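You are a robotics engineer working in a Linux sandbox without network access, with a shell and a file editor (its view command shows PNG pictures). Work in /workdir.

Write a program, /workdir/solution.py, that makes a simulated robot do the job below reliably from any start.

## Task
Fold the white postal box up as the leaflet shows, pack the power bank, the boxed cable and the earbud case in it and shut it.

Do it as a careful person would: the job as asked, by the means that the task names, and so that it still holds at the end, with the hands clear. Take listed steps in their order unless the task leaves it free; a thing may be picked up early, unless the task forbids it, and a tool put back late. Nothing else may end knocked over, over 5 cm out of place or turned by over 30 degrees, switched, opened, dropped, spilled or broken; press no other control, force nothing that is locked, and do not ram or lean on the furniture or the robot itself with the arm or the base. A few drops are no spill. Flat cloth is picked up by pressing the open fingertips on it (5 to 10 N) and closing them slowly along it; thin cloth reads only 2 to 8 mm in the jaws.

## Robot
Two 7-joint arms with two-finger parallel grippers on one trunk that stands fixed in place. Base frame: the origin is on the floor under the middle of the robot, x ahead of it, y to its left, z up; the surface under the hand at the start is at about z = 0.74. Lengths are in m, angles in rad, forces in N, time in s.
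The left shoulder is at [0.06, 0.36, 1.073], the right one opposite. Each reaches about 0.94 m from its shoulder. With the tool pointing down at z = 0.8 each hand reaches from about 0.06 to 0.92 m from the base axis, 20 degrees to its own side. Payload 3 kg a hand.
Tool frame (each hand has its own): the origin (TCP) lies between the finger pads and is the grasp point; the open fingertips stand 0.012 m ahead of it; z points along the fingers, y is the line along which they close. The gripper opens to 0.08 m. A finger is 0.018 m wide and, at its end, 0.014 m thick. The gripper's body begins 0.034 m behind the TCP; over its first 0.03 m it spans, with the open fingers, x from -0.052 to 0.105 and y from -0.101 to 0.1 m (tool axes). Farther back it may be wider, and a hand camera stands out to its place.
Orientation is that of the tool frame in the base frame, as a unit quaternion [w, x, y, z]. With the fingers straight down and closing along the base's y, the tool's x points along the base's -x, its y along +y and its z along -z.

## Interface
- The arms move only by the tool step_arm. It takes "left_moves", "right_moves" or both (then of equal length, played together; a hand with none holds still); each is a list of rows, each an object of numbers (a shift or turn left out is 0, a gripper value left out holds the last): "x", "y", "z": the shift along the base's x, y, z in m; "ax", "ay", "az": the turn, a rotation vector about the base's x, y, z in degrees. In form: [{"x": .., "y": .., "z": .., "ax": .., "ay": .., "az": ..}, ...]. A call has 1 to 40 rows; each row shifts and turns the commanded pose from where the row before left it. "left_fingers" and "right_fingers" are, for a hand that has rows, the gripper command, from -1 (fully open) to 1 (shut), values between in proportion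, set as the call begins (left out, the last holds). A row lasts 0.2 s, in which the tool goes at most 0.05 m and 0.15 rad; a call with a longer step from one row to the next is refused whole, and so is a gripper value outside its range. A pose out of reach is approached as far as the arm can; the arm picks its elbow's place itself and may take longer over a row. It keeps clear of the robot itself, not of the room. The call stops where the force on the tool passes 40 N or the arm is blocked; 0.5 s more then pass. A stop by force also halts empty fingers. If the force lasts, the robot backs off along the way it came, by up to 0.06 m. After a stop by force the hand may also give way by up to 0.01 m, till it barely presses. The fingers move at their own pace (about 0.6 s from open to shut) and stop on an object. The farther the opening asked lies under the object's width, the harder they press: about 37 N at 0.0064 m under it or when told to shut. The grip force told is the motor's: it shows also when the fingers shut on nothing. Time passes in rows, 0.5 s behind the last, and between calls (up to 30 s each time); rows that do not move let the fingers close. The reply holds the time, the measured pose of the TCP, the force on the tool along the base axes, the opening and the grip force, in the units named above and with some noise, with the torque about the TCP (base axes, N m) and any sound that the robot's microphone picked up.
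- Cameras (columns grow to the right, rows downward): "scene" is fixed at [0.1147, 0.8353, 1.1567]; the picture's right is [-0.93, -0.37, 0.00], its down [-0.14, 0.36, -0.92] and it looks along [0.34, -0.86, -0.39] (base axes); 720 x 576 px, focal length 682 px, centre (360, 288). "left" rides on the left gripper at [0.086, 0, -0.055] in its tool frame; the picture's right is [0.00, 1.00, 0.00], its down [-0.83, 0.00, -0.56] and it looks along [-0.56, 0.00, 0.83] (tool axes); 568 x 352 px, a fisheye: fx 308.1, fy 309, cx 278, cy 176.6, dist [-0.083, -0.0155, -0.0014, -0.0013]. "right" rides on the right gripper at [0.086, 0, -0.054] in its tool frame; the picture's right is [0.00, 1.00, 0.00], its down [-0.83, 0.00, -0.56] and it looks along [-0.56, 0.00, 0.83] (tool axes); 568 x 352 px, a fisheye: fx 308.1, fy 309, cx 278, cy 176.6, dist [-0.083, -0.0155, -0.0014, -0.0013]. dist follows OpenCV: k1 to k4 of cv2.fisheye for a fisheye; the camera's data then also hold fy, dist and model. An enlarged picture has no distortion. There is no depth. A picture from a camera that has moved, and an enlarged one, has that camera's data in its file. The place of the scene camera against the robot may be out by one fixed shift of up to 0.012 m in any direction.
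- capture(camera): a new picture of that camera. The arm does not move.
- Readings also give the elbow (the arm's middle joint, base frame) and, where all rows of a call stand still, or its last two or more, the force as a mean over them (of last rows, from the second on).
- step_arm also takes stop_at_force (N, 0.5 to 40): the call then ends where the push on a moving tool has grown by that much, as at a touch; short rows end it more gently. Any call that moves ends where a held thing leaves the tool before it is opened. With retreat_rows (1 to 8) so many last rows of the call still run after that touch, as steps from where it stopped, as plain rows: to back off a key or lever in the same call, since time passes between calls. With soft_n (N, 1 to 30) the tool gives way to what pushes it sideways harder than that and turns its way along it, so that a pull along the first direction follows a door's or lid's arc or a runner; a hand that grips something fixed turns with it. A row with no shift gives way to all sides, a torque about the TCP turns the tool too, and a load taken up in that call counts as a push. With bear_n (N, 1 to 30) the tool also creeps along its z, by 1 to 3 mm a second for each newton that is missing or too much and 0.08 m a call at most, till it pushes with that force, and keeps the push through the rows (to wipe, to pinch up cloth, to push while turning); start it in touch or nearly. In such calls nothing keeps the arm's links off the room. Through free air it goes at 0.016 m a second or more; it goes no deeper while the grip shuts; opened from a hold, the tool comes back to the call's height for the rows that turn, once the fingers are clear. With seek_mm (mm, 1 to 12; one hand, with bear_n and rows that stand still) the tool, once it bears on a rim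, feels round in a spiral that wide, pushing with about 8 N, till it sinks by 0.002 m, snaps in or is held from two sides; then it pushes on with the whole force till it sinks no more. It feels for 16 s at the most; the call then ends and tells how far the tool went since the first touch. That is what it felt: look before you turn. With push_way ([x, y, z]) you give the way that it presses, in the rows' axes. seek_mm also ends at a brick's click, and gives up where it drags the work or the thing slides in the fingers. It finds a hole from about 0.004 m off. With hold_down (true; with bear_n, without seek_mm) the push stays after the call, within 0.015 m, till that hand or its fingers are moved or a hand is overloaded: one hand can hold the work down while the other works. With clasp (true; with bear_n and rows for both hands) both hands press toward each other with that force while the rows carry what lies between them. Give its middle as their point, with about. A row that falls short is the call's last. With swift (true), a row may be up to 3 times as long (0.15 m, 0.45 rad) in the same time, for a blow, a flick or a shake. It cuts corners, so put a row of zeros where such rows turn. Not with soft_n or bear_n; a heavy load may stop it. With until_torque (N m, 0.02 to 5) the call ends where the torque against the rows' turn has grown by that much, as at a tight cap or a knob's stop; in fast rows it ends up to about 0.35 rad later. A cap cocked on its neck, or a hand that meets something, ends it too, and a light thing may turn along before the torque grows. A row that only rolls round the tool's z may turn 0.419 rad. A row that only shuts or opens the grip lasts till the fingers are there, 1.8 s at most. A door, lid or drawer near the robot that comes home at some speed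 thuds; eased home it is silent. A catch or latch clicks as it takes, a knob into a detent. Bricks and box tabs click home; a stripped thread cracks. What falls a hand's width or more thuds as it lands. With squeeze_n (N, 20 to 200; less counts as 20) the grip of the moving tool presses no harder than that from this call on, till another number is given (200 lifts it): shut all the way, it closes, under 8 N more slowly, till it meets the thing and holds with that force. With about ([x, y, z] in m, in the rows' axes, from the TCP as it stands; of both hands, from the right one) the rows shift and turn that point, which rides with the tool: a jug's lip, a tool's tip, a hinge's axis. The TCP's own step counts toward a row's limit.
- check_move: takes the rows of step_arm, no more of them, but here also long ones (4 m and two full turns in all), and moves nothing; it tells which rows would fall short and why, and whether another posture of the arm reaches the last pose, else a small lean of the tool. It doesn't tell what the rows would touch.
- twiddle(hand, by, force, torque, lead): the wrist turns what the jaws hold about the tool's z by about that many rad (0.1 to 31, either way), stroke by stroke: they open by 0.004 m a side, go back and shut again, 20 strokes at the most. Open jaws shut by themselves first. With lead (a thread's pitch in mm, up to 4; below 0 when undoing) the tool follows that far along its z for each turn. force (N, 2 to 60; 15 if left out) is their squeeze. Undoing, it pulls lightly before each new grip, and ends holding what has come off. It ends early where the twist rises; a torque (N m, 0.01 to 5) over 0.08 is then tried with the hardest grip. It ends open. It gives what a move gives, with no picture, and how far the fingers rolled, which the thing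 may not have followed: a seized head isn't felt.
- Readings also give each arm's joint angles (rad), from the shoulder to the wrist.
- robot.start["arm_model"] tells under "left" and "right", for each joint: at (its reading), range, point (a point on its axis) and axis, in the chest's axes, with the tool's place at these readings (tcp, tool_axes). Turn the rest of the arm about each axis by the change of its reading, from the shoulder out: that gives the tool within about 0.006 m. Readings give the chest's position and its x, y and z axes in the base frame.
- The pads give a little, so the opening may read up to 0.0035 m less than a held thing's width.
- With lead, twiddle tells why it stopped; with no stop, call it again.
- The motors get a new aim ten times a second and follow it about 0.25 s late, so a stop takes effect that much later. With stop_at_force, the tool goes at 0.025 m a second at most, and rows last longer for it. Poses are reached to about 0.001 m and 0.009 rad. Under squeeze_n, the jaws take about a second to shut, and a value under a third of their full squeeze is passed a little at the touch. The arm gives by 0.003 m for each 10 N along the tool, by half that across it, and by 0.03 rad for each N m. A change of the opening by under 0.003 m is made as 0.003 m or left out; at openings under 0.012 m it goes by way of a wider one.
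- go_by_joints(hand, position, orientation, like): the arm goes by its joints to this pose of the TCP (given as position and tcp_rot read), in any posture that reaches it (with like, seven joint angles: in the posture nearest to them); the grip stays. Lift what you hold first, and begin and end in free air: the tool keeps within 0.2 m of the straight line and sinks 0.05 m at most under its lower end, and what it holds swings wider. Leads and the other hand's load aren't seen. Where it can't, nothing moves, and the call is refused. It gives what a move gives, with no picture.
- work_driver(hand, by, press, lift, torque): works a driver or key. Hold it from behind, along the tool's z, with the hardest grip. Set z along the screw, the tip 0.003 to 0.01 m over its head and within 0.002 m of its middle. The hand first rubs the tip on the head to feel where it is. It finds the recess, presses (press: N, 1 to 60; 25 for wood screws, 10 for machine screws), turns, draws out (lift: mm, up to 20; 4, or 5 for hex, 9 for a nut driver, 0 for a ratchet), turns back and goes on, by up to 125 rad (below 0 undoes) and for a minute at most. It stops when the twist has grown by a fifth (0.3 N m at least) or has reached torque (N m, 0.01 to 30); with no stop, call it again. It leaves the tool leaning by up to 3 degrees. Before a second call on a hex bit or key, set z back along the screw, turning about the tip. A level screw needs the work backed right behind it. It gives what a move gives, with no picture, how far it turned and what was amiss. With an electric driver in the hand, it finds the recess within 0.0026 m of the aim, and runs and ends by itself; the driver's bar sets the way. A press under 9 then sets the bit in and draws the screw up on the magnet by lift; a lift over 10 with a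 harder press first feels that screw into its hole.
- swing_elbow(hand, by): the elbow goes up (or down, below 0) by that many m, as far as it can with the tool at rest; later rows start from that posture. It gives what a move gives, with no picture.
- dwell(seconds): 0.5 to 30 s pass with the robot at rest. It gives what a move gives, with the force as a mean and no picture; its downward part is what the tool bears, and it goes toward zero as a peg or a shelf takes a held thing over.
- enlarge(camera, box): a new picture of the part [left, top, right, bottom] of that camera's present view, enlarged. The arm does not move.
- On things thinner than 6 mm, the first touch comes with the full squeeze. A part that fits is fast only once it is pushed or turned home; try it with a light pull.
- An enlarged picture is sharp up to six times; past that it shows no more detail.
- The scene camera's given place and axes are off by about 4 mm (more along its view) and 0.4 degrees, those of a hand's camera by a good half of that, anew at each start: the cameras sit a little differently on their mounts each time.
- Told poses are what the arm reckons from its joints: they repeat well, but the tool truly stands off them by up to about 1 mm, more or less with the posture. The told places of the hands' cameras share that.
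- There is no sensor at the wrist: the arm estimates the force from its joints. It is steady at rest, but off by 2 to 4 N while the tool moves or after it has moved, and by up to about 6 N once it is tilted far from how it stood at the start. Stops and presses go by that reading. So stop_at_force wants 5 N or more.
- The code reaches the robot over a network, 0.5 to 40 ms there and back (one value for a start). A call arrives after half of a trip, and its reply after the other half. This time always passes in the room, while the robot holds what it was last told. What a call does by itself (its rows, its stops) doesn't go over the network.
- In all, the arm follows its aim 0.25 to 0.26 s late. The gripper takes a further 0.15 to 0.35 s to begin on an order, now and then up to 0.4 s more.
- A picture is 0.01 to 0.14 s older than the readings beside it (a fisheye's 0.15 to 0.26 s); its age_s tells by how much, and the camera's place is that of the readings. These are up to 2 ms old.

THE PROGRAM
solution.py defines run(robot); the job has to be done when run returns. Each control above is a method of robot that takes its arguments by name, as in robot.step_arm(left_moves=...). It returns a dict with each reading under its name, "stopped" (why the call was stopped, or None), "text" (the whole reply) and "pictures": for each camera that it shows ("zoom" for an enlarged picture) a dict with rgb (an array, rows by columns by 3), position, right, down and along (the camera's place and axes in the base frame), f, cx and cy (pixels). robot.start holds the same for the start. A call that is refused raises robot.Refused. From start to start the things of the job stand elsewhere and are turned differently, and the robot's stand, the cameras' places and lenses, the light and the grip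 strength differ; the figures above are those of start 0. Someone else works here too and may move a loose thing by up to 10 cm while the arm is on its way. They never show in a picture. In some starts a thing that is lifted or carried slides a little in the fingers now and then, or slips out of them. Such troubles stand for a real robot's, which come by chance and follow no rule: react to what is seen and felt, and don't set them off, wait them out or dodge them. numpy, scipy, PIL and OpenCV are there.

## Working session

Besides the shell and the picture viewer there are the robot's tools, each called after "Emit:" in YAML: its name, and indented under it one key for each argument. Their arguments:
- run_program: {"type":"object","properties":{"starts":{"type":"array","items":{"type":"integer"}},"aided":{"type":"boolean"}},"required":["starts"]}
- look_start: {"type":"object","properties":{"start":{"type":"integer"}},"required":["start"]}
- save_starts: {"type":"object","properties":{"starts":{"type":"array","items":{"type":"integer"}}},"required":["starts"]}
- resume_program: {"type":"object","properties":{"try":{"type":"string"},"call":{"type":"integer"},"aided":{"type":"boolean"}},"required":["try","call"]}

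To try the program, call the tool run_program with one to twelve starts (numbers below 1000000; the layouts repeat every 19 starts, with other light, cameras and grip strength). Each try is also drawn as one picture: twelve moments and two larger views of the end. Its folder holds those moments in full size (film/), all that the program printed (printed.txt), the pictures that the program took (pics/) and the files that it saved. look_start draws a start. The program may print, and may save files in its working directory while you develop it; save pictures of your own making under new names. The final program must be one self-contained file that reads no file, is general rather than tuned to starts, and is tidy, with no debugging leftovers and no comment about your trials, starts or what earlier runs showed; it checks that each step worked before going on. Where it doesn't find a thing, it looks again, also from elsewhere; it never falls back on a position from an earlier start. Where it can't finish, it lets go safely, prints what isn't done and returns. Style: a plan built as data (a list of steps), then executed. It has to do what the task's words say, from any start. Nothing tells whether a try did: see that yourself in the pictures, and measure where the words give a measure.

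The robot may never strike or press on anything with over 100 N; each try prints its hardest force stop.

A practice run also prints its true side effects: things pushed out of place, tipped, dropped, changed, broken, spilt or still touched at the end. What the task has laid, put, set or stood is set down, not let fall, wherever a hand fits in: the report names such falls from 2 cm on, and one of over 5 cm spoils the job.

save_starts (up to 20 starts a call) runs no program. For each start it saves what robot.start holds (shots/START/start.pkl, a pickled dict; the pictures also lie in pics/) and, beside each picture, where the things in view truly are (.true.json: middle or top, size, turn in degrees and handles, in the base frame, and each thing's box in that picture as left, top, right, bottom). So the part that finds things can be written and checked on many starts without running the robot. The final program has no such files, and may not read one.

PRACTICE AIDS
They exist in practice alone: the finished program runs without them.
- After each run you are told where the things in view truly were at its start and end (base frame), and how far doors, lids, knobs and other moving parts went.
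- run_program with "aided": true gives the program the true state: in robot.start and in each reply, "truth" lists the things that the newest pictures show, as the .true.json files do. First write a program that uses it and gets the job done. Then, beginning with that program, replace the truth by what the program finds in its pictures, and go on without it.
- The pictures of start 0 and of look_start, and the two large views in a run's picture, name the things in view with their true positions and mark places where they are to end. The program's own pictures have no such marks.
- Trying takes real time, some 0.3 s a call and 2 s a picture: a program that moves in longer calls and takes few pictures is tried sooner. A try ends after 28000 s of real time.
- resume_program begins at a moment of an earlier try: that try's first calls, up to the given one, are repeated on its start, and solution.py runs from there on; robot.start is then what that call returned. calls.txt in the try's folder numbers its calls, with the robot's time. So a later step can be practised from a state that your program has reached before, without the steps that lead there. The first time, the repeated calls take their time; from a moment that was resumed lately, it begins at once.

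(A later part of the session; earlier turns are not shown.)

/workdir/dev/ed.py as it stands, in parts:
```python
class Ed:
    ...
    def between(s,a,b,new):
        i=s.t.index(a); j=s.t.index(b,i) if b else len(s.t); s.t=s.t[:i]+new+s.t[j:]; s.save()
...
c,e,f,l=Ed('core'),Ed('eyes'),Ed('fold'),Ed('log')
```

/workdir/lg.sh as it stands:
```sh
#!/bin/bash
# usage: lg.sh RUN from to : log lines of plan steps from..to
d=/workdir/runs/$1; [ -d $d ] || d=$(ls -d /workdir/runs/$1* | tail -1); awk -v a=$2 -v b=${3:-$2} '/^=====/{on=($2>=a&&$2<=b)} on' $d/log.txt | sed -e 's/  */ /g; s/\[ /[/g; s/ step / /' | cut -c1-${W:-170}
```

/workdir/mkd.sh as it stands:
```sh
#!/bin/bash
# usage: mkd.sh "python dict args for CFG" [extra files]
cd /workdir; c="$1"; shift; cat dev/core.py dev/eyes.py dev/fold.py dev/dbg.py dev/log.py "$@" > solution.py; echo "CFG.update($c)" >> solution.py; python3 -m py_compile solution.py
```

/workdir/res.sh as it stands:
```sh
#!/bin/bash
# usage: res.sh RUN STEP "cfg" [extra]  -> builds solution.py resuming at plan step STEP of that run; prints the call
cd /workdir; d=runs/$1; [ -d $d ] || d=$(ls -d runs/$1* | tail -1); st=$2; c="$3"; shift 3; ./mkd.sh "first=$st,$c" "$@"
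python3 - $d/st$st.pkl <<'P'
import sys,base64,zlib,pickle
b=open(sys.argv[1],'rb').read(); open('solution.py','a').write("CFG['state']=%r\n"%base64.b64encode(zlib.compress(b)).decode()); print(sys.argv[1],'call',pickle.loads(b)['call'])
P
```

```bash
cd /workdir; cat dev/x3.py; cat dev/dbg.py; cat dev/log.py; ls runs | tail -20
```

```text
def angles(j,tag=''):
    T={}
    for cam in ('scene',j.box.lid_hand,j.box.front_hand):
        T.update({t['name'][17:]:t for t in j.robot.r.capture(camera=cam)['truth']})
        if all(k in T for k in ('front wall','wall top','inner wall','')): break
    g=lambda k:T[k]['now'] if k in T else np.nan
    w,l,f=g('front wall'),g('wall top'),g('inner wall'); a=j.arms; h=j.box.front_hand
    y0=j.box.local(T['front wall']['pivot'])[1] if 'front wall' in T else np.nan
    o=np.array([y0-45*cos(w)-6.9*cos(w+l),1.4+45*sin(w)+6.9*sin(w+l)]); e=o+46.5*np.array([-cos(w+l+f),sin(w+l+f)])
    p,r=a.pose(h); ts=[j.box.local(p+r[:,2]*.012+s*r[:,1]*a.opening(h)/2000)[1:] for s in(1,-1)]; ts.sort(key=lambda t:t[0])
    log('   TR %s w%.0f t%.0f i%.0f y0 %.1f'%(tag,w,l,f,y0),'c3',o.round(),'e',e.round(1),'out',ts[0].round(),'in',ts[1].round(),(a.force(h)@j.box.axes)[1:].round(),'ears %.0f %.0f'%(g('right front ear'),g('left front ear')))
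_mv=Arms.move; TRACE=[]
def _move(a,*k,**kw):
    try: _mv(a,*k,**kw)
    finally:
        if TRACE and _SPY.job.box.front_hand in k[0]: angles(_SPY.job,str(_SPY.n))
Arms.move=_move
_s=Job.roll_front
def roll_front(j):
    TRACE.append(1)
    try: _s(j)
    finally: TRACE.clear()
Job.roll_front=roll_front

# ---- debugging helpers
HIDE=[]
np.set_printoptions(precision=1, suppress=True, linewidth=200)
PIV={'inner wall':(0,-.1285),'wall top':(0,-.1216),'front wall':(0,-.0766),'right front ear':(.1247,-.0731),'left front ear':(-.1247,-.0731),'right lid wing':(.097,.1933),'left lid wing':(-.097,.1933),'right back ear':(.1247,.0731),'left back ear':(-.1247,.0731),'right side':(.1016,0),'left side':(-.1016,0),'lid':(0,.1216),'lid flap':(0,.2646),'back wall':(0,.0766)}
def true_frame(th):
    A=[(0,0)];Bq=[th['white postal box']['centre'][:2]]
    for k,v in PIV.items():
        t=th.get('white postal box '+k)
        if t and t['pivot'][2]<0.7435: A.append(v);Bq.append(t['pivot'][:2])
    if len(A)<4: return Frame(*Bq[0],th['white postal box']['yaw'])
    A=np.array(A);Bq=np.array(Bq);a=A-A.mean(0);b=Bq-Bq.mean(0)
    yaw=np.degrees(np.arctan2((a[:,0]*b[:,1]-a[:,1]*b[:,0]).sum(),(a*b).sum()))
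    return Frame(*(Bq.mean(0)-turn('z',yaw)[:2,:2]@A.mean(0)),yaw)
def peek(job,tag='',cams=('scene',)):
    T={}
    for c in cams:
        if c=='zoom':
            sc=job.robot.start['pictures']['scene'] if 'scene' in job.robot.start.get('pictures',{}) else job.robot.capture(camera='scene')['pictures']['scene']
            d=job.box.world([0,20,30])-sc['position']; z=d@sc['along']; u,v=sc['cx']+sc['f']*(d@sc['right'])/z, sc['cy']+sc['f']*(d@sc['down'])/z; w=sc['f']*0.2/z
            r=job.robot.enlarge(camera='scene',box=[max(0,int(u-w)),max(0,int(v-w*.8)),min(720,int(u+w)),min(576,int(v+w*.8))])
        else: r=job.robot.capture(camera=c)
        for t in r.get('truth',[]): T[t['name']]=t
    bx=T.get('white postal box')
    ab=lambda k:''.join(w[0] if i<len(k.split())-1 else w[:4] for i,w in enumerate(k.split()))
    print('  ##',tag,'t=%.0f'%job.arms.last['clock'],bx and (job.box.local(bx['centre']),bx['yaw'],bx['tilt']),' '.join('%s=%.0f'%(ab(k[17:]),t['now']) for k,t in T.items() if 'now' in t and abs(t['now'])>1 and not any(w in k for w in HIDE)))
    return T
def tell(job,hand,tag=''):
    a=job.arms; tip=lambda p:job.box.local(p[0]+p[1][:,2]*0.012)
    print('   ',tag,hand[0],tip(a.pose(hand)),'err',tip(a.pose(hand))-tip(a.aim[hand]),'F',a.force(hand)@job.box.axes,'o=%.1f'%a.opening(hand),*[(k,v) for k,v in a.last.items() if 'sound' in k or 'hear' in k or 'micro' in k])
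def resync(job,hands=HANDS,dz=0.03):
    a=job.arms; a.last=job.robot.step_arm(**{h+'_moves':[{'z':dz/3}]*3+[{}]*2 for h in hands})
    a.aim.update({h:a.pose(h) for h in hands})
def swiv(job):
    o=[]
    for h in HANDS:
        sg=1 if h=='left' else -1; sh=np.array([.06,.36*sg,1.073]); p,r=job.arms.pose(h); u=p-0.21*r[:,2]-sh; u/=np.linalg.norm(u)
        e=np.array(job.arms.last[h+'_elbow'])-sh; up=np.array([0,0,1.])-u*u[2]; up/=np.linalg.norm(up)
        o.append(round(float(np.degrees(np.arctan2(e@np.cross(up,u)*sg,e@up)))))
    return o
def pad(job,hand,flap,tag=''):
    a=job.arms; p0,r0=flap.pose(0,0); c=r0.T@(flap.box.world((*flap.hinge,0))-p0)
    def at(p):
        q=flap.box.local(p[0]+p[1]@c); return np.array([(q[:2]-flap.hinge)@flap.out,q[2]])
    f=a.force(hand)@flap.box.axes; z=a.pose(hand)[1][:,2]@flap.box.axes
    print('   ',tag,'pad',at(a.pose(hand)),'cmd',at(a.aim[hand]),'tilt %.1f'%-np.degrees(np.arcsin(z[:2]@flap.out)),'F',np.array([f[:2]@flap.out,f[2]]),swiv(job))


# ---- debugging wrapper
import pickle as _pk
CFG=dict(first=0,last=99,truth=False,state=None)
_STEP=[0]; _OUT=[]; _pr=print
def print(*a,**k):
    if k: return _pr(*a,**k)
    _pr('[%d]'%_STEP[0],*[str(x).strip()[:110] for x in a]); log('   PRINT',*a)
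_LOG=open('log.txt','w'); _REC=[]
def _name(k,m):
    k=k[17:]
    for w,s in (('right ',1),('left ',-1)):
        if k.startswith(w): return SIDES[s*m]+k[len(w):].replace('lid wing','wing')
    return k
def _short(k): return ''.join(w[0] for w in k.split()[:-1])+k.split()[-1][:4]
def log(*a): print(*a,file=_LOG,flush=True)
class Spy:
    def __init__(s,robot):
        s.r=robot; s.start=robot.start; s.Refused=robot.Refused; s.n=CFG.get('call',0); s.T={}; s.job=None; s.fresh={}
    def __getattr__(s,k):
        def f(**kw):
            cmd={h:s.job.arms.aim[h][0]+sum(np.array([m['x'],m['y'],m['z']]) for m in kw[h+'_moves']) for h in HANDS if h+'_moves' in kw}
            if k=='go_by_joints': cmd={kw['hand']:np.array(kw['position'])}
            try: r=getattr(s.r,k)(**kw); s.n+=1
            except s.Refused as e: print('REFUSED',k,e); raise
            if k in('capture','enlarge'):
                for t in r.get('truth',[]): s.T[t['name']]=t; s.fresh[t['name']]=t
                if kw['camera']!='scene': s.pic=(s.n,kw['camera']); _REC.append(('pic',s.n,kw['camera'],r.get('truth'),{h:s.job.arms.pose(h) for h in HANDS}))
            else:
                s.fresh={}; b=s.job.box; o=[]
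                for h in HANDS:
                    w,x,y,z=r[h+'_tcp_rot']; R=Rotation.from_quat([x,y,z,w]).as_matrix(); F=np.array(r[h+'_force'])@b.axes
                    if h+'_moves' in kw or kw.get('hand')==h or abs(F).max()>6:
                        o.append('%s%s %s F%s o%.0f'%('*'*(h+'_moves' in kw or kw.get('hand')==h),'L' if h==b.lid_hand else 'W',b.local(np.array(r[h+'_position'])+R[:,2]*.012),np.round(F).astype(int),1000*r[h+'_opening'])+(' d%s'%(1000*(r[h+'_position']-cmd[h])@b.axes) if h in cmd and abs(F).max()<4 and 1000*np.linalg.norm(r[h+'_position']-cmd[h])>1.5 else ''))
                log('%d t%.0f'%(s.n,r['clock']),k[:4],*o,(r['stopped'] or '')[11:75],r.get('heard',''),*['e%d j%.1f'%(100*abs(r[h+'_elbow'][1]),r[h+'_joint angles'][5]) for h in HANDS])
                if r.get('heard'): print('    heard',r['heard'])
            return r
        return f
def true_state(j):
    T=j.robot.fresh
    if not T: return None
    if sum('postal box ' in k for k in T)<14 or 'white postal box' not in T: j.robot.capture(camera='scene')
    st={}
    if 'white postal box' in T:
        b=true_frame(T); st={'x':b.x,'y':b.y,'yaw':b.yaw}
    st.update({_name(k,j.box.mirror):t['now'] for k,t in T.items() if 'now' in t})
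    return st
def compare(j,tag,before,moved=()):
    pic=j.robot.pic; tr=true_state(j); st=j.state
    if tr is None: _OUT.extend('%s=%.0f'%(_short(k),st[k]) for k in moved); return
    _REC.append(('look',*pic,moved,before,dict(st),tr)); _pk.dump(_REC,open('rec.pkl','wb'))
    e=np.array([*j.box.local([tr['x'],tr['y'],0])[:2]*-1,(st['yaw']-tr['yaw']+180)%360-180]) if 'x' in tr else None
    s=' '.join('%s=%.0f/%.0f'%(_short(k),st[k],tr[k]) for k in PANELS if k in tr and (k in moved or abs(st[k]-tr[k])>5))+''.join(' %s=%.0f/?'%(_short(k),st[k]) for k in moved if k not in tr)
    if tag[0]=='M' or e is None or abs(e[:2]).max()>3.5 or abs(e[2])>0.8: print(tag,pic[0],e,s)
    elif moved: _OUT.append(' '.join('%s=%.0f/%s'%(_short(k),st[k],'%.0f'%tr[k] if k in tr else '?') for k in moved if k==list(moved)[0] or 'ear' not in k.split()))
    log('   LOOK',pic,e,s,'| x %.4f y %.4f yaw %.2f'%(st['x'],st['y'],st['yaw']))
    if CFG['truth']: st.update(tr)
_bel=Job.believe
def believe(j,guess,pictures):
    before=dict(guess); moved=dict(j.unsure); ok=False
    try: _bel(j,guess,pictures); ok=True
    finally:
        compare(j,('look' if ok else 'MISFIT')+(' x%d'%len(pictures))*(len(pictures)>1),before,moved); log('   AGREE',sum(p.agreement(j.state) for p in pictures)/len(pictures))
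Job.believe=believe
_so=sticking_out
def sticking_out(*a):
    r=_so(*a); log('   STICK',r); return r
_fi=find_item
def find_item(state,picture,name,within,*a):
    r=_fi(state,picture,name,within,*a); t=_SPY.fresh.get(name)
    if r and t: log('   ITEM',name,1000*(r.middle-t['centre'][:2]),'%.0f doubt %.1f'%((r.angle-t['yaw']+90)%180-90,r.doubt))
    return r
def _save(job,n):
    _pk.dump({**{k:v for k,v in job.__dict__.items() if k not in('robot','arms')},'items':{k:tuple(v) for k,v in job.items.items()},'aim':job.arms.aim,'call':job.robot.n},open('st%d.pkl'%n,'wb'))
def run(robot):
    global _SPY
    _SPY=spy=Spy(robot); job=spy.job=Job(spy)
    if CFG['state']:
        import base64,zlib; d=_pk.loads(zlib.decompress(base64.b64decode(CFG['state'])))
        job.arms.aim=d.pop('aim'); spy.n=d.pop('call'); job.__dict__.update(d); job.items={k:Place(*v) for k,v in job.items.items()}
    for number,(title,move,*arguments) in enumerate(PLAN):
        if not CFG['first']<=number<=CFG['last']: continue
        _STEP[0]=number; log('=====',number,title,'call',spy.n)
        _save(job,number)
        if not carry_out(job,getattr(Job,move.__name__),arguments):
            with suppress(Failed,robot.Refused): job.let_go()
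            _pr(*_OUT); print('NOT DONE'); return
    _pr(*_OUT); print('END call',spy.n,'t=%.0f'%job.arms.last['clock'])
    _save(job,CFG['last']+1)
111_start11
111_start4
111_start8
111_start9
112_start9
113_start1
113_start7
114_start1
114_start2
114_start3
114_start5
114_start7
114_start9
115_start2
116_start2
117_start2
117_start7
118_start2
119_start2
120_start2
```

```bash
cd /workdir; W=190 ./lg.sh 120_start2 12 | grep -v "AGREE" | cut -c1-175 | head -90; ls runs/120_start2
```

```text
===== 12 roll the inner wall in call 505
506 t722 *L [-1.7 44.4 12.9] F[-1 -3 -1] o80 e42 j1.0 e55 j1.1
507 t723 *L [0.2 61.5 12.8] F[1 -2 0] o80 e43 j1.0 e55 j1.1
508 t724 *L [-0. 61.3 12.8] F[0 -2 -1] o80 e43 j1.0 e55 j1.1
509 t726 *L [-0. 60.8 3.6] F[-1 2 14] o80 e43 j1.0 e55 j1.1
510 t727 *L [-0. 60.7 3.6] F[1 -1 20] o80 e43 j1.0 e55 j1.1
511 t728 *L [-0. 60.7 3.5] F[-1 -1 25] o80 e43 j1.0 e55 j1.1
512 t731 L [0.1 60.7 3.5] F[-2 -1 26] o80 *W [1.4 -193.9 83.6] F[0 3 2] o42 d[1.3 -0.7 1.4] e43 j1.0 e62 j0.5
 TR 512 w34 t1 i20 y0 -76.8 c3 [-120. 30.] e [-146.7 68.3] out [-211. 72.] in [-177. 96.] [3. 2.] ears 90 90
513 t732 L [0.1 60.6 3.5] F[-1 -1 24] o80 *W [1.3 -171.9 25.9] F[0 1 2] o42 d[1.2 -1.1 0.9] e43 j1.0 e60 j0.4
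 TR 513 w34 t1 i20 y0 -76.8 c3 [-120. 30.] e [-146.7 68.3] out [-189. 14.] in [-155. 38.] [1. 2.] ears 90 90
514 t737 L [0.2 60.8 3.8] F[-1 -1 25] o80 *W [1. -97.2 58.5] F[0 -2 1] o42 d[0.9 -2.1 1.3] e43 j1.0 e56 j0.3
 TR 514 w88 t3 i22 y0 -76.8 c3 [-78. 53.] e [-59.4 96. ] out [-114. 47.] in [-80. 70.] [-2. 1.] ears 90 90
515 t739 L [0.3 60.9 3.7] F[-1 0 25] o80 *W [1.1 -83.7 52.6] F[-2 -9 6] o41 e43 j1.0 e55 j0.3
 TR 515 w91 t15 i36 y0 -76.8 c3 [-74. 53.] e [-37. 81.6] out [-100. 41.] in [-67. 64.] [-9. 6.] ears 110 110
516 t740 L [0.3 61. 3.5] F[-1 -1 24] o80 *W [1.5 -76.4 48.4] F[1 -6 7] o41 e43 j1.0 e54 j0.2
 TR 516 w92 t25 i38 y0 -76.8 c3 [-73. 53.] e [-30.6 72.5] out [-93. 36.] in [-60. 60.] [-6. 7.] ears 112 112
517 t741 L [0.3 61. 3.5] F[-1 -1 24] o80 *W [1.1 -64.5 45.6] F[1 -3 6] o42 e43 j1.0 e53 j0.2
 TR 517 w91 t38 i40 y0 -76.8 c3 [-71. 52.] e [-25.5 60.1] out [-82. 34.] in [-47. 58.] [-3. 6.] ears 110 111
518 t743 L [0.3 61. 3.5] F[-1 0 24] o80 *W [1. -73.5 49.7] F[0 4 6] o35 e43 j1.0 e54 j0.2
 TR 518 w80 t40 i42 y0 -76.8 c3 [-81. 52.] e [-36.5 65.8] out [-88. 40.] in [-59. 60.] [4. 6.] ears 90 90
519 t744 L [0.3 61. 3.5] F[-1 -1 25] o80 *W [1.1 -72.2 39.9] F[-1 2 8] o32 e43 j1.0 e52 j0.2
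 TR 519 w77 t65 i45 y0 -76.8 c3 [-82. 49.] e [-35.4 44.1] out [-86. 31.] in [-59. 48.] [2. 8.] ears 90 90
520 t746 L [0.3 61. 3.5] F[-1 -2 24] o80 *W [1.1 -67.6 32.1] F[1 1 6] o32 e43 j1.0 e49 j0.2
 TR 520 w84 t80 i43 y0 -76.8 c3 [-74. 48.] e [-33.2 26.6] out [-82. 25.] in [-54. 39.] [1. 6.] ears 90 90
521 t748 *L [0.8 190. 79. ] F[0 -2 0] o80 W [1.5 -67.2 31.9] F[-1 2 6] o31 e53 j1.0 e49 j0.2
522 t750 *W [2. -64.8 23.3] F[-1 0 5] o29 e53 j1.0 e41 j0.4
 TR 522 w88 t97 i42 y0 -76.8 c3 [-71. 46.] e [-39.7 11.9] out [-79. 21.] in [-50. 25.] [-0. 5.] ears 90 90
523 t752 *W [1.9 -64.2 16.6] F[-2 0 3] o30 d[1.9 -0.5 3.1] e53 j1.0 e36 j0.7
 TR 523 w88 t98 i56 y0 -73.8 c3 [-68. 46.] e [-46.5 4.5] out [-79. 19.] in [-50. 14.] [-0. 3.] ears 90 90
524 t754 *W [1.5 -62.2 9. ] F[-1 1 4] o36 d[1.4 -0.8 2.6] e53 j1.0 e36 j0.7
 TR 524 w88 t97 i50 y0 -74.7 c3 [-69. 46.] e [-42.6 7.7] out [-80. 12.] in [-45. 7.] [1. 4.] ears 90 90
525 t755 *W [1.9 -68.1 7.3] F[-1 2 3] o27 d[1.9 -1.1 2.2] e53 j1.0 e37 j0.6
 TR 525 w89 t97 i61 y0 -78.8 c3 [-73. 46.] e [-54.2 3.2] out [-82. 9.] in [-54. 6.] [2. 3.] ears 90 90
526 t756 *W [2. -70.9 6.8] F[0 2 3] o24 d[2. -0.6 2. ] e53 j1.0 e37 j0.6
 TR 526 w89 t90 i71 y0 -79.8 c3 [-74. 47.] e [-57.9 2.9] out [-83. 8.] in [-59. 6.] [2. 3.] ears 90 90
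527 t757 *W [1.8 -74.9 6. ] F[0 0 4] o18 d[1.8 -1.1 1.5] e53 j1.0 e37 j0.6
 TR 527 w90 t72 i97 y0 -81.8 c3 [-75. 48.] e [-66.5 2.7] out [-84. 7.] in [-66. 5.] [0. 4.] ears 90 90
528 t758 *W [1. -77.5 6.3] F[0 1 3] o10 d[1. -0.6 2. ] e53 j1.0 e37 j0.6
 TR 528 w90 t71 i109 y0 -79.7 c3 [-73. 49.] e [-73.3 2.1] out [-83. 7.] in [-72. 6.] [1. 3.] ears 90 90
529 t759 *W [0.7 -76. 7.3] F[-2 0 2] o15 d[0.7 -1.4 1.4] e53 j1.0 e39 j0.6
 TR 529 w90 t70 i108 y0 -80.7 c3 [-75. 49.] e [-72.8 2.3] out [-84. 8.] in [-68. 7.] [-0. 2.] ears 90 90
530 t761 *W [1.6 -75.6 16.5] F[0 0 0] o15 d[1.6 -1.1 1.5] e53 j1.0 e39 j0.7
 TR 530 w90 t70 i108 y0 -80.7 c3 [-75. 49.] e [-72.8 2.3] out [-83. 17.] in [-68. 16.] [-0. 0.] ears 90 90
531 t762 *W [1.5 -75.7 15.8] F[0 1 1] o11 d[1.5 -1.2 1.8] e53 j1.0 e39 j0.7
 TR 531 w90 t70 i108 y0 -78.7 c3 [-72. 49.] e [-70.7 2.3] out [-81. 16.] in [-70. 16.] [1. 1.] ears 90 90
532 t764 *W [2.3 -76. 6.3] F[-1 -2 5] o11 e53 j1.0 e39 j0.6
 TR 532 w90 t70 i108 y0 -79.7 c3 [-73. 49.] e [-71.7 2.4] out [-82. 7.] in [-70. 6.] [-2. 5.] ears 90 90
533 t765 *W [2.5 -75.9 5.1] F[-4 -4 23] o11 e53 j1.0 e39 j0.6
 TR 533 w90 t70 i108 y0 -79.7 c3 [-73. 49.] e [-71.6 2.3] out [-82. 5.] in [-70. 5.] [-4. 23.] ears 90 90
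534 t766 *W [2.9 -75.7 4.8] F[-6 -8 34] o11 e53 j1.0 e39 j0.6
 TR 534 w90 t70 i108 y0 -79.7 c3 [-73. 49.] e [-71.6 2.3] out [-81. 5.] in [-70. 5.] [-8. 34.] ears 90 90
535 t768 *W [3.6 -73.9 4.8] F[-6 -7 32] o14 e53 j1.0 e40 j0.6
 TR 535 w90 t70 i107 y0 -79.7 c3 [-74. 49.] e [-71.5 2.3] out [-81. 5.] in [-67. 5.] [-7. 32.] ears 90 90
536 t770 *W [1.2 -74.8 6.5] F[0 0 1] o15 d[1.1 -1.6 1.5] e53 j1.0 e39 j0.6
 TR 536 w90 t70 i108 y0 -78.7 c3 [-73. 49.] e [-70.4 2.3] out [-82. 7.] in [-68. 7.] [-0. 1.] ears 90 90
537 t772 *W [1. -72.6 16. ] F[0 1 1] o15 d[0.9 -0.8 2.1] e53 j1.0 e40 j0.6
 TR 537 w90 t70 i107 y0 -77.7 c3 [-72. 49.] e [-69.3 2.3] out [-80. 16.] in [-65. 16.] [1. 1.] ears 90 90
538 t773 *W [1.7 -77.4 16.4] F[0 1 3] o12 d[1.7 -0.8 2.4] e53 j1.0 e39 j0.7
 TR 538 w90 t70 i108 y0 -80.7 c3 [-75. 49.] e [-72.4 2.4] out [-83. 17.] in [-72. 16.] [1. 3.] ears 90 90
539 t776 *W [3.1 -77.5 5. ] F[-5 -8 35] o12 e53 j1.0 e38 j0.7
 TR 539 w90 t70 i108 y0 -80.7 c3 [-74. 49.] e [-72.6 2.3] out [-84. 5.] in [-71. 4.] [-8. 35.] ears 90 90
540 t778 *W [3.6 -75.5 4.8] F[-5 -5 32] o14 e53 j1.0 e39 j0.6
 TR 540 w90 t70 i107 y0 -80.7 c3 [-75. 49.] e [-72.4 2.3] out [-82. 5.] in [-69. 5.] [-5. 32.] ears 90 90
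 PRINT the tabs haven't clicked home
541 t778 *L [0.3 189.7 79.1] F[0 -3 0] o80 W [3.8 -75.4 4.8] F[-5 -4 31] o14 e53 j1.0 e39 j0.6
542 t779 *L [1. 230.1 79.1] F[0 -2 1] o80 W [3.9 -75. 4.8] F[-6 -6 31] o14 e56 j1.0 e39 j0.6
543 t782 *W [4.2 -74.7 4.9] F[-2 0 1] o80 e56 j1.0 e39 j0.6
544 t784 *W [1.3 -75. 67.4] F[1 0 0] o80 d[-2.4 -0. -12.6] e56 j1.0 e40 j0.7
545 t784 *W [0.5 -113.3 68.2] F[0 1 1] o80 d[-2.1 1.6 -11.8] e56 j1.0 e42 j0.7
 PRINT NOT DONE
calls.txt
film
film.png
log.txt
pics
printed.txt
solution.py
st12.pkl
```

```bash
cd /workdir; diff <(sed -n '/def curl_inner_wall/,/def lift_wing/p' dev/fold_v8.py) <(sed -n '/def curl_inner_wall/,/def lift_wing/p' dev/fold.py); sed -n '/def curl_inner_wall/,/def lift_wing/p' dev/fold_v8.py
```

```text
8c8,9
<         """Squeezes the double wall and pushes it down till its tabs click into their slots."""
---
>         """Squeezes the double wall at its foot, so that the tabs slide along the floor without
>         jamming, then takes it higher up and pushes it down till they click into their slots."""
10,13c11,13
<         for width in (23, 17, 10):
<             outer_tip = self.box.pose((0, -81, 15), 0, (0, 10), (0, -max(width, 13) / 2))
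<             self.insist(hand, outer_tip, pace=3, spin=3, jaws={hand: width})
<         for z, lean in ((14, 2), (3, 2), (-4, 2), (-9, 2), (-9, -2), (14, -2), (14, 5), (-9, 5), (-9, 0)):
---
>         self.slide((-44, 4, -8, 35), *((width - 80.5, 4, -5, width) for width in (27, 20, 13, 7)))
>         for z, lean, width in ((6, 2, 15), (15, 2, 15), (14, 2, 10), (3, 2, 10), (-4, 2, 10), (-9, 2, 10), (-9, -2, 10),
>                                (5, 0, 15), (14, -2, 15), (14, 5, 10), (-9, 5, 10), (-9, 0, 10)):
16c16
<                     self.insist(hand, self.box.pose((0, -73.2 - 0.7 * lean, z), 0, (5, lean)), pace=2, spin=3)
---
>                     self.insist(hand, self.box.pose((0, -73.2 - 0.7 * lean, z), 0, (5, lean)), pace=2, spin=3, jaws={hand: width})
    def curl_inner_wall(self):
        """The hand slides down over the wall, the inner finger close to its top so that both creases there give."""
        self.slide((-45, 54, 35, 42), (-60, 55, 35, 34), (-59, 44, 32, 31), (-54, 35, 26, 31))
        self.go(self.box.lid_hand, [self.box.pose((0, y, z), -90, (0, 4)) for y, z in ((62, 16), (100, 30), (190, SAFE))], pace=15)
        self.slide((-50, 22, 8, 29), (-49.5, 11, -10, 29))

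    def lock_front(self):
        """Squeezes the double wall and pushes it down till its tabs click into their slots."""
        hand, self.arms.sounds = self.box.front_hand, ""
        for width in (23, 17, 10):
            outer_tip = self.box.pose((0, -81, 15), 0, (0, 10), (0, -max(width, 13) / 2))
            self.insist(hand, outer_tip, pace=3, spin=3, jaws={hand: width})
        for z, lean in ((14, 2), (3, 2), (-4, 2), (-9, 2), (-9, -2), (14, -2), (14, 5), (-9, 5), (-9, 0)):
            if "click" not in self.arms.sounds:
                with suppress(Failed):
                    self.insist(hand, self.box.pose((0, -73.2 - 0.7 * lean, z), 0, (5, lean)), pace=2, spin=3)
        require("click" in self.arms.sounds, "the tabs haven't clicked home")
        self.state, self.unsure = {**self.state, **LOCKED}, {}
        self.arms.grip(hand, 60)
        self.look(hand)

    def lift_wing(self, side):
```

```bash
cd /workdir; for r in $(grep -l " TR " runs/*/log.txt | xargs grep -l "click" | sed 's#runs/##; s#/log.txt##' | sort -n | tail -7); do echo "== $r"; W=190 ./lg.sh $r 12 | grep " TR \|click" | tail -9 | cut -c1-150; done
```

```text
== 111_start4
 TR 289 w89 t96 i62 y0 -75.9 c3 [-70. 46.] e [-51.8 3. ] out [-82. 18.] in [-56. 14.] [2. 7.] ears 90 90
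 TR 290 w91 t81 i81 y0 -78.9 c3 [-72. 47.] e [-58.2 2.8] out [-83. 18.] in [-62. 15.] [0. 7.] ears 92 92
 TR 291 w91 t69 i109 y0 -77.9 c3 [-71. 49.] e [-69.7 2.4] out [-82. 18.] in [-70. 16.] [0. 7.] ears 91 91
 TR 292 w90 t79 i101 y0 -77.9 c3 [-71. 48.] e [-70.9 1.3] out [-81. 15.] in [-70. 15.] [1. 3.] ears 90 90
293 t458 *W [-0.3 -76. 5.3] F[1 -1 5] o10 click, click e53 j0.9 e4 j1.1
 PRINT heard click, click
 TR 293 w90 t81 i99 y0 -77.9 c3 [-71. 47.] e [-71.1 1. ] out [-81. 6.] in [-71. 5.] [-1. 5.] ears 90 90
 TR 294 w89 t81 i98 y0 -63.9 c3 [-58. 48.] e [-56.2 1. ] out [-106. 6.] in [-46. 4.] [-2. 3.] ears 90 90
 TR 295 w89 t81 i98 y0 -63.9 c3 [-58. 48.] e [-56.2 1. ] out [-137. 171.] in [-136. 171.] [0. 2.] ears nan 90
== 111_start8
 TR 301 w90 t70 i110 y0 -77.0 c3 [-70. 49.] e [-70.6 2.2] out [-81. 16.] in [-70. 14.] [3. 0.] ears 90 90
 TR 302 w90 t75 i106 y0 -79.0 c3 [-72. 48.] e [-72.7 1.7] out [-81. 15.] in [-71. 15.] [0. 1.] ears 90 90
 TR 303 w90 t75 i106 y0 -78.1 c3 [-71. 48.] e [-71.7 1.7] out [-79. 14.] in [-70. 14.] [0. 0.] ears 90 90
 TR 304 w90 t76 i104 y0 -78.1 c3 [-71. 48.] e [-71.6 1.5] out [-79. 14.] in [-70. 14.] [-4. 26.] ears 90 90
305 t485 *W [1.6 -74.9 9.1] F[-7 -6 34] o10 click, click e50 j0.7 e29 j0.4
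 PRINT heard click, click
 TR 305 w90 t80 i101 y0 -78.1 c3 [-71. 48.] e [-71.7 1.1] out [-80. 9.] in [-70. 9.] [-6. 34.] ears 90 90
 TR 306 w90 t79 i100 y0 -77.1 c3 [-71. 48.] e [-69.5 1.3] out [-105. 10.] in [-44. 8.] [1. 0.] ears 90 90
 TR 307 w90 t79 i100 y0 -77.1 c3 [-71. 48.] e [-69.5 1.3] out [-135. 170.] in [-135. 170.] [-0. -1.] ears nan 90
== 111_start9
 TR 576 w89 t82 i97 y0 -75.5 c3 [-69. 47.] e [-67.9 0.9] out [-78. 17.] in [-50. 21.] [-1. -1.] ears nan nan
 TR 577 w89 t82 i97 y0 -72.5 c3 [-66. 47.] e [-64.8 0.9] out [-78. 16.] in [-50. 11.] [0. -1.] ears nan nan
 TR 578 w89 t82 i97 y0 -72.5 c3 [-66. 47.] e [-64.8 0.9] out [-81. 14.] in [-58. 10.] [1. -0.] ears nan nan
 TR 579 w89 t82 i97 y0 -72.5 c3 [-66. 47.] e [-64.8 0.9] out [-80. 14.] in [-63. 11.] [1. -1.] ears nan nan
 TR 580 w90 t82 i98 y0 -75.5 c3 [-68. 47.] e [-69.1 0.8] out [-80. 14.] in [-69. 12.] [1. 0.] ears nan nan
 TR 581 w90 t82 i98 y0 -76.5 c3 [-69. 47.] e [-70.2 0.8] out [-78. 14.] in [-69. 14.] [0. -1.] ears nan nan
 TR 582 w90 t82 i98 y0 -77.5 c3 [-71. 47.] e [-71.1 0.8] out [-79. 14.] in [-70. 14.] [1. -1.] ears nan nan
 TR 583 w90 t82 i98 y0 -76.5 c3 [-69. 47.] e [-70.1 0.8] out [-78. 12.] in [-69. 12.] [-8. 26.] ears nan nan
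 TR 584 w90 t82 i98 y0 -76.5 c3 [-69. 47.] e [-70.1 0.8] out [-78. 11.] in [-69. 11.] [0. -1.] ears nan nan
== 113_start1
 TR 550 w90 t64 i114 y0 -77.4 c3 [-71. 49.] e [-69.5 2.9] out [-80. 6.] in [-69. 5.] [-3. 24.] ears 90 90
 TR 551 w90 t63 i116 y0 -76.4 c3 [-70. 50.] e [-69.5 3. ] out [-79. 6.] in [-69. 5.] [1. 3.] ears 90 90
 TR 552 w90 t65 i114 y0 -75.4 c3 [-69. 49.] e [-68.2 2.8] out [-77. 5.] in [-67. 5.] [-1. 7.] ears 90 90
 TR 553 w90 t63 i115 y0 -75.3 c3 [-69. 49.] e [-67.9 3. ] out [-77. 13.] in [-67. 13.] [0. -2.] ears 90 90
 TR 554 w90 t62 i118 y0 -78.3 c3 [-72. 50.] e [-71.7 3.1] out [-80. 13.] in [-71. 13.] [1. -1.] ears 90 90
 TR 555 w90 t61 i118 y0 -79.3 c3 [-73. 50.] e [-72.8 3.2] out [-81. 14.] in [-72. 14.] [1. -1.] ears 90 90
 TR 556 w90 t66 i114 y0 -78.4 c3 [-72. 49.] e [-71.8 2.7] out [-82. 6.] in [-72. 5.] [1. 3.] ears 90 90
 TR 557 w90 t68 i112 y0 -77.4 c3 [-71. 49.] e [-70.7 2.5] out [-79. 5.] in [-70. 5.] [-1. 5.] ears 90 90
 PRINT the tabs haven't clicked home
== 113_start7
 TR 530 w90 t61 i116 y0 -77.3 c3 [-71. 50.] e [-69.1 3.2] out [-78. 6.] in [-67. 6.] [-2. 22.] ears 90 90
 TR 531 w90 t70 i108 y0 -77.3 c3 [-71. 49.] e [-68.7 2.4] out [-79. 5.] in [-67. 5.] [-4. 33.] ears 90 90
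 TR 532 w90 t70 i105 y0 -76.3 c3 [-70. 49.] e [-66.2 2.5] out [-78. 5.] in [-65. 6.] [-7. 31.] ears 90 90
 TR 533 w90 t64 i114 y0 -75.3 c3 [-69. 49.] e [-67.5 2.9] out [-76. 6.] in [-65. 6.] [0. -3.] ears 90 90
 TR 534 w90 t62 i115 y0 -76.2 c3 [-70. 50.] e [-68.2 3.1] out [-77. 13.] in [-66. 14.] [0. -4.] ears 90 90
 TR 535 w90 t62 i117 y0 -81.2 c3 [-75. 50.] e [-74.2 3.1] out [-82. 14.] in [-72. 13.] [1. -2.] ears 90 90
 TR 536 w90 t75 i105 y0 -80.2 c3 [-74. 48.] e [-73.1 1.7] out [-82. 6.] in [-71. 5.] [-7. 34.] ears 90 90
 TR 537 w90 t68 i112 y0 -79.3 c3 [-73. 49.] e [-72.7 2.5] out [-81. 6.] in [-71. 6.] [-1. 3.] ears 90 90
 PRINT the tabs haven't clicked home
== 119_start2
 TR 528 w90 t74 i94 y0 -81.8 c3 [-75. 48.] e [-65.4 2.7] out [-83. 14.] in [-66. 14.] [-2. 26.] ears 90 90
 TR 529 w91 t74 i94 y0 -81.8 c3 [-75. 48.] e [-65.6 2.6] out [-83. 8.] in [-65. 8.] [-2. 28.] ears 90 90
 TR 530 w89 t72 i100 y0 -79.8 c3 [-74. 49.] e [-66.9 2.6] out [-82. 5.] in [-67. 5.] [2. 3.] ears 90 90
 TR 531 w89 t72 i100 y0 -79.8 c3 [-74. 49.] e [-67.2 2.6] out [-81. 5.] in [-66. 5.] [-8. 40.] ears 90 90
 TR 532 w89 t72 i102 y0 -78.7 c3 [-73. 49.] e [-66.6 2.6] out [-79. 13.] in [-65. 13.] [-1. 1.] ears 90 90
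 TR 533 w90 t69 i104 y0 -82.7 c3 [-76. 49.] e [-70.9 2.5] out [-84. 15.] in [-70. 14.] [1. 3.] ears 90 90
 TR 534 w90 t69 i106 y0 -80.7 c3 [-74. 49.] e [-70.2 2.5] out [-84. 6.] in [-70. 5.] [0. 2.] ears 90 90
 TR 535 w90 t70 i106 y0 -78.7 c3 [-73. 49.] e [-69.1 2.4] out [-81. 5.] in [-68. 5.] [0. 5.] ears 90 90
 PRINT the tabs haven't clicked home
== 120_start2
 TR 533 w90 t70 i108 y0 -79.7 c3 [-73. 49.] e [-71.6 2.3] out [-82. 5.] in [-70. 5.] [-4. 23.] ears 90 90
 TR 534 w90 t70 i108 y0 -79.7 c3 [-73. 49.] e [-71.6 2.3] out [-81. 5.] in [-70. 5.] [-8. 34.] ears 90 90
 TR 535 w90 t70 i107 y0 -79.7 c3 [-74. 49.] e [-71.5 2.3] out [-81. 5.] in [-67. 5.] [-7. 32.] ears 90 90
 TR 536 w90 t70 i108 y0 -78.7 c3 [-73. 49.] e [-70.4 2.3] out [-82. 7.] in [-68. 7.] [-0. 1.] ears 90 90
 TR 537 w90 t70 i107 y0 -77.7 c3 [-72. 49.] e [-69.3 2.3] out [-80. 16.] in [-65. 16.] [1. 1.] ears 90 90
 TR 538 w90 t70 i108 y0 -80.7 c3 [-75. 49.] e [-72.4 2.4] out [-83. 17.] in [-72. 16.] [1. 3.] ears 90 90
 TR 539 w90 t70 i108 y0 -80.7 c3 [-74. 49.] e [-72.6 2.3] out [-84. 5.] in [-71. 4.] [-8. 35.] ears 90 90
 TR 540 w90 t70 i107 y0 -80.7 c3 [-75. 49.] e [-72.4 2.3] out [-82. 5.] in [-69. 5.] [-5. 32.] ears 90 90
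 PRINT the tabs haven't clicked home
```

```bash
cd /workdir; for r in runs/114_* runs/108_* runs/109_* runs/110_* runs/111_* runs/112_*; do [ -f $r/log.txt ] && { echo "== $r"; W=120 ./lg.sh $(basename $r) 12 | grep -B6 "click" | grep -v "LOOK\|AGREE" | head -8 | cut -c1-120; }; done 2>/dev/null | head -120
```

```text
== runs/114_start1
273 t439 *W [3.7 -73.1 5. ] F[-3 -5 32] o13 e45 j0.6 e39 j0.6
274 t440 *W [4.1 -71.9 4.8] F[-3 -5 30] o13 e44 j0.6 e40 j0.6
275 t443 *W [1.8 -71.7 15.2] F[1 1 -1] o12 d[1.7 0.2 1.3] e44 j0.6 e41 j0.6
276 t444 *W [2. -75.6 16.3] F[2 1 0] o12 d[1.8 0.9 2.3] e45 j0.6 e39 j0.7
277 t447 *W [2.5 -76.1 5.1] F[-6 -7 34] o12 e44 j0.6 e39 j0.7
278 t448 *W [3.4 -73.2 4.7] F[-4 -7 32] o13 e44 j0.6 e40 j0.6
 PRINT the tabs haven't clicked home
--
== runs/114_start2
530 t758 *W [3.9 -75.1 4.7] F[-4 -3 32] o16 e54 j1.0 e39 j0.6
531 t759 *W [4.2 -74.7 4.6] F[-4 -7 34] o16 e54 j1.0 e40 j0.6
532 t762 *W [1.5 -73.3 14.9] F[0 2 0] o15 d[1.4 -1.4 1. ] e54 j1.0 e40 j0.6
533 t763 *W [1.5 -77.4 16.3] F[0 1 2] o15 d[1.4 -0.8 2.3] e54 j1.0 e38 j0.7
534 t766 *W [2.3 -77.6 4.9] F[-8 -6 35] o16 e54 j1.0 e38 j0.7
535 t767 *W [3.1 -76.2 4.6] F[-6 -9 34] o15 e54 j1.0 e39 j0.6
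 PRINT the tabs haven't clicked home
--
== runs/114_start3
== runs/114_start5
380 t565 *W [3.5 -63.4 17.5] F[-1 -4 4] o30 e44 j0.6 e34 j0.7
381 t566 *W [3. -67. 17.4] F[0 3 5] o24 e44 j0.6 e35 j0.7
382 t568 *W [2.8 -70.5 17.7] F[-1 2 5] o19 e44 j0.6 e35 j0.7
383 t569 *W [3.3 -72.5 18.1] F[0 2 6] o12 e44 j0.6 e35 j0.7
384 t571 *W [2.6 -74. 14.9] F[2 -1 -2] o13 d[2.5 0.6 1. ] row 4 (right hand): the held thing left the tool; the commande
385 t572 *W [0.4 -75. 14.6] F[1 0 0] o10 e44 j0.6 e38 j0.7
386 t573 *W [0.4 -75.1 4.8] F[2 -2 4] o10 click, click e44 j0.6 e38 j0.6
 PRINT heard click, click
== runs/114_start7
265 t444 *W [-0.1 -62.9 27.1] F[-1 0 0] o29 d[-0.1 -0.1 6.8] row 4 (left hand): the held thing left the tool; the comman
266 t446 *W [1.3 -64. 22. ] F[0 1 5] o28 e41 j0.4 e44 j0.6
267 t447 *W [1.6 -65.1 15.2] F[1 -2 4] o29 e35 j0.7 e44 j0.6
268 t449 *W [1.3 -68.9 15.1] F[-1 2 6] o26 e36 j0.7 e44 j0.6
269 t450 *W [1.1 -71.7 15.5] F[0 0 5] o22 e36 j0.6 e44 j0.6
270 t451 *W [1.2 -75.2 15.7] F[0 -1 6] o12 e36 j0.7 e44 j0.6
271 t453 *W [1.1 -75.3 14. ] F[0 0 1] o10 row 4 (left hand): the held thing left the tool; the commanded p click, click 
 PRINT heard click, click
== runs/114_start9
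== runs/108_start0
== runs/108_start14
== runs/108_start8
== runs/108_start9
== runs/109_start8
== runs/110_start14
== runs/111_start11
356 t558 *W [1.3 -71.6 16. ] F[1 2 6] o20 e53 j0.9 e23 j0.4
 TR 356 w91 t76 i90 y0 -76.6 c3 [-69. 48.] e [-58.6 2.7] out [-81. 18.] in [-62. 15.] [2. 6.] ears 92 92
357 t560 *W [1.2 -74.1 16.5] F[2 1 6] o13 e53 j0.9 e23 j0.4
 TR 357 w91 t69 i109 y0 -75.6 c3 [-69. 49.] e [-67.4 2.4] out [-81. 18.] in [-68. 15.] [1. 6.] ears 91 91
358 t561 *W [1. -75. 14.4] F[1 0 -1] o10 e53 j0.9 e26 j0.4
 TR 358 w90 t80 i100 y0 -76.6 c3 [-70. 48.] e [-69.8 1.1] out [-80. 15.] in [-70. 14.] [-0. -1.] ears 90 90
359 t563 *W [1.5 -74.5 4.5] F[2 0 4] o10 click, click e53 j0.9 e26 j0.4
 PRINT heard click, click
== runs/111_start4
290 t454 *W [-0.7 -72.4 16.3] F[0 0 7] o22 e53 j0.9 e4 j1.0
 TR 290 w91 t81 i81 y0 -78.9 c3 [-72. 47.] e [-58.2 2.8] out [-83. 18.] in [-62. 15.] [0. 7.] ears 92 92
291 t455 *W [-0.6 -76.1 16.7] F[1 0 7] o13 e53 j0.9 e4 j1.0
 TR 291 w91 t69 i109 y0 -77.9 c3 [-71. 49.] e [-69.7 2.4] out [-82. 18.] in [-70. 16.] [0. 7.] ears 91 91
292 t456 *W [-1. -75.6 15. ] F[0 1 3] o10 d[-1. -1. 1.] e53 j0.9 e5 j1.1
 TR 292 w90 t79 i101 y0 -77.9 c3 [-71. 48.] e [-70.9 1.3] out [-81. 15.] in [-70. 15.] [1. 3.] ears 90 90
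293 t458 *W [-0.3 -76. 5.3] F[1 -1 5] o10 click, click e53 j0.9 e4 j1.1
 PRINT heard click, click
== runs/111_start8
302 t481 *W [-0.9 -76. 14.9] F[0 0 1] o9 d[-0.9 -1.4 0.9] row 4 (right hand): the held thing left the tool; the commande
 TR 302 w90 t75 i106 y0 -79.0 c3 [-72. 48.] e [-72.7 1.7] out [-81. 15.] in [-71. 15.] [0. 1.] ears 90 90
303 t482 *W [0.1 -74.8 14. ] F[1 0 0] o9 e50 j0.7 e29 j0.4
 TR 303 w90 t75 i106 y0 -78.1 c3 [-71. 48.] e [-71.7 1.7] out [-79. 14.] in [-70. 14.] [0. 0.] ears 90 90
304 t484 *W [0.4 -74.7 13.8] F[-5 -4 26] o10 e50 j0.7 e29 j0.4
 TR 304 w90 t76 i104 y0 -78.1 c3 [-71. 48.] e [-71.6 1.5] out [-79. 14.] in [-70. 14.] [-4. 26.] ears 90 90
305 t485 *W [1.6 -74.9 9.1] F[-7 -6 34] o10 click, click e50 j0.7 e29 j0.4
 PRINT heard click, click
== runs/111_start9
 TR 380 w90 t77 i104 y0 -74.7 c3 [-68. 48.] e [-68.3 1.5] out [-77. 15.] in [-67. 15.] [1. 2.] ears 90 90
381 t583 *W [0.1 -74.1 14.8] F[1 1 3] o9 e44 j0.3 e41 j1.0
 TR 381 w90 t76 i104 y0 -76.7 c3 [-70. 48.] e [-70.3 1.5] out [-79. 15.] in [-69. 15.] [1. 3.] ears 90 90
382 t584 *W [0.1 -74. 14.7] F[-4 -5 31] o9 e44 j0.3 e41 j1.0
 TR 382 w90 t77 i104 y0 -76.7 c3 [-70. 48.] e [-70.3 1.4] out [-79. 15.] in [-69. 15.] [-5. 31.] ears 90 90
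383 t586 *W [0.3 -73.8 14. ] F[1 1 0] o9 d[0.2 0.6 18.1] row 3 (right hand): the force on the tool passed its limit at 4
 PRINT heard click, click
== runs/112_start9
```

```bash
cd /workdir; python3 - <<'E'
exec(open('/workdir/dev/ed.py').read())
f.between('''        for z, lean, width in ((6, 2, 15)''','''            if "click" not in self.arms.sounds:''','''        for z, lean, width in ((4, 2, 7), (-3, 2, 7), (-9, 2, 7), (-9, -2, 7), (6, 0, 15), (15, 0, 15),
                               (14, 2, 6), (3, 2, 6), (-4, 2, 6), (-9, 2, 6), (-9, 5, 6), (-9, -2, 6)):
''')
E
sed -n '/def lock_front/,/def lift_wing/p' dev/fold.py; cat dev/ed.py; ./res.sh 114_start2 12 "last=12" dev/x3.py; echo "TRIES=1" >> solution.py
```

```text
    def lock_front(self):
        """Squeezes the double wall at its foot, so that the tabs slide along the floor without
        jamming, then takes it higher up and pushes it down till they click into their slots."""
        hand, self.arms.sounds = self.box.front_hand, ""
        self.slide((-44, 4, -8, 35), *((width - 80.5, 4, -5, width) for width in (27, 20, 13, 7)))
        for z, lean, width in ((4, 2, 7), (-3, 2, 7), (-9, 2, 7), (-9, -2, 7), (6, 0, 15), (15, 0, 15),
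                               (14, 2, 6), (3, 2, 6), (-4, 2, 6), (-9, 2, 6), (-9, 5, 6), (-9, -2, 6)):
            if "click" not in self.arms.sounds:
                with suppress(Failed):
                    self.insist(hand, self.box.pose((0, -73.2 - 0.7 * lean, z), 0, (5, lean)), pace=2, spin=3, jaws={hand: width})
        require("click" in self.arms.sounds, "the tabs haven't clicked home")
        self.state, self.unsure = {**self.state, **LOCKED}, {}
        self.arms.grip(hand, 60)
        self.look(hand)

    def lift_wing(self, side):
class Ed:
    def __init__(s,n): s.p='/workdir/dev/%s.py'%n; s.t=open(s.p).read()
    def rep(s,a,b,n=1):
        assert s.t.count(a)==n,(a,s.t.count(a)); s.t=s.t.replace(a,b); s.save()
    def between(s,a,b,new):
        i=s.t.index(a); j=s.t.index(b,i) if b else len(s.t); s.t=s.t[:i]+new+s.t[j:]; s.save()
    def save(s): open(s.p,'w').write(s.t)
c,e,f,l=Ed('core'),Ed('eyes'),Ed('fold'),Ed('log')
runs/114_start2/st12.pkl call 505
```

Emit:
resume_program:
  try: "114_start2"
  call: 505
  aided: true

```text
start 2: the program ran to its end; ended at 768 s after 49 calls; force stops 0; side effects: none; picture: runs/121_start2/film.png
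truly, at the start (base frame, m): white postal box middle [0.521, -0.053, 0.741], turned 4.0 degrees; power bank middle [0.603, 0.345, 0.75], turned 82.0 degrees; white postal box inside top [0.521, -0.051, 0.743], turned 4.0 degrees; boxed cable middle [0.55, -0.329, 0.75], turned 144.0 degrees; earbud case middle [0.416, -0.316, 0.75], turned 2.0 degrees; white postal box right lid wing middle [0.62, 0.152, 0.741], turned to 0.0 degrees (shut 90.0, open 0.0); white postal box lid middle [0.507, 0.14, 0.741], turned to 0.0 degrees (shut 90.0, open 0.0); white postal box lid flap middle [0.5, 0.229, 0.741], turned to 0.0 degrees (shut 90.0, open 0.0); box leaflet middle [0.806, 0.161, 0.873], turned -96.0 degrees; white postal box back wall middle [0.514, 0.046, 0.741], turned to -0.0 degrees (shut 90.0, open 0.0); white postal box right back ear middle [0.637, 0.055, 0.741], turned to 0.0 degrees (shut 90.0, open 0.0); white postal box left lid wing middle [0.393, 0.134, 0.741], turned to 0.0 degrees (shut 90.0, open 0.0); white postal box inner wall middle [0.533, -0.203, 0.741], turned to 0.0 degrees (shut 90.0, open 0.0); white postal box left front ear middle [0.406, -0.163, 0.741], turned to -0.0 degrees (shut 90.0, open 0.0); white postal box wall top middle [0.531, -0.177, 0.741], turned to -0.0 degrees (shut 90.0, open 0.0); white postal box left back ear middle [0.39, 0.036, 0.741], turned to 0.0 degrees (shut 90.0, open 0.0)
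truly, at the end (base frame, m): white postal box middle [0.504, -0.042, 0.742], turned 2.0 degrees; power bank middle [0.601, 0.385, 0.75], turned 180.0 degrees; white postal box inside top [0.504, -0.04, 0.743], turned 2.0 degrees; boxed cable middle [0.55, -0.442, 0.75], turned 0.0 degrees; earbud case middle [0.404, -0.422, 0.75], turned 0.0 degrees; white postal box lid middle [0.498, 0.151, 0.742], turned to -0.0 degrees (shut 90.0, open 0.0); white postal box back wall middle [0.501, 0.057, 0.742], turned to -0.0 degrees (shut 90.0, open 0.0); white postal box lid flap middle [0.495, 0.241, 0.742], turned to 0.0 degrees (shut 90.0, open 0.0); white postal box left lid wing middle [0.384, 0.15, 0.742], turned to 0.0 degrees (shut 90.0, open 0.0); white postal box right lid wing middle [0.612, 0.158, 0.742], turned to 0.0 degrees (shut 90.0, open 0.0); white postal box wall top middle [0.507, -0.116, 0.787], turned to 80.2 degrees (shut 90.0, open 0.0); white postal box left back ear middle [0.388, 0.05, 0.764], turned to -28.1 degrees (shut 90.0, open 0.0); white postal box right back ear middle [0.618, 0.055, 0.764], turned to -38.1 degrees (shut 90.0, open 0.0); white postal box front wall middle [0.507, -0.119, 0.764], turned to 89.4 degrees (shut 90.0, open 0.0); white postal box inner wall middle [0.507, -0.112, 0.766], turned to 98.8 degrees (shut 90.0, open 0.0); white postal box left front ear middle [0.434, -0.118, 0.764], turned to 89.6 degrees (shut 90.0, open 0.0)
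truly, parts that move: white postal box right lid wing turns from 90 (shut) to 0 (open) degrees: 0 at the start, 0 to 0 on the way, 0 at the end; white postal box lid turns from 90 (shut) to 0 (open) degrees: 0 at the start, -0.3 to 0 on the way, -0 at the end; white postal box lid flap turns from 90 (shut) to 0 (open) degrees: 0 at the start, 0 to 0 on the way, 0 at the end; white postal box back wall turns from 90 (shut) to 0 (open) degrees: -0 at the start, -0 to 2.4 on the way, -0 at the end; white postal box right back ear turns from 90 (shut) to 0 (open) degrees: 0 at the start, -38.1 to 0 on the way, -38.1 at the end; white postal box left lid wing turns from 90 (shut) to 0 (open) degrees: 0 at the start, 0 to 0 on the way, 0 at the end; white postal box inner wall turns from 90 (shut) to 0 (open) degrees: 0 at the start, 0 to 107.6 on the way, 98.8 at the end; white postal box left front ear turns from 90 (shut) to 0 (open) degrees: -0 at the start, -0 to 111.1 on the way, 89.6 at the end
[12] heard click, click

[12] END call 534 t=768
```

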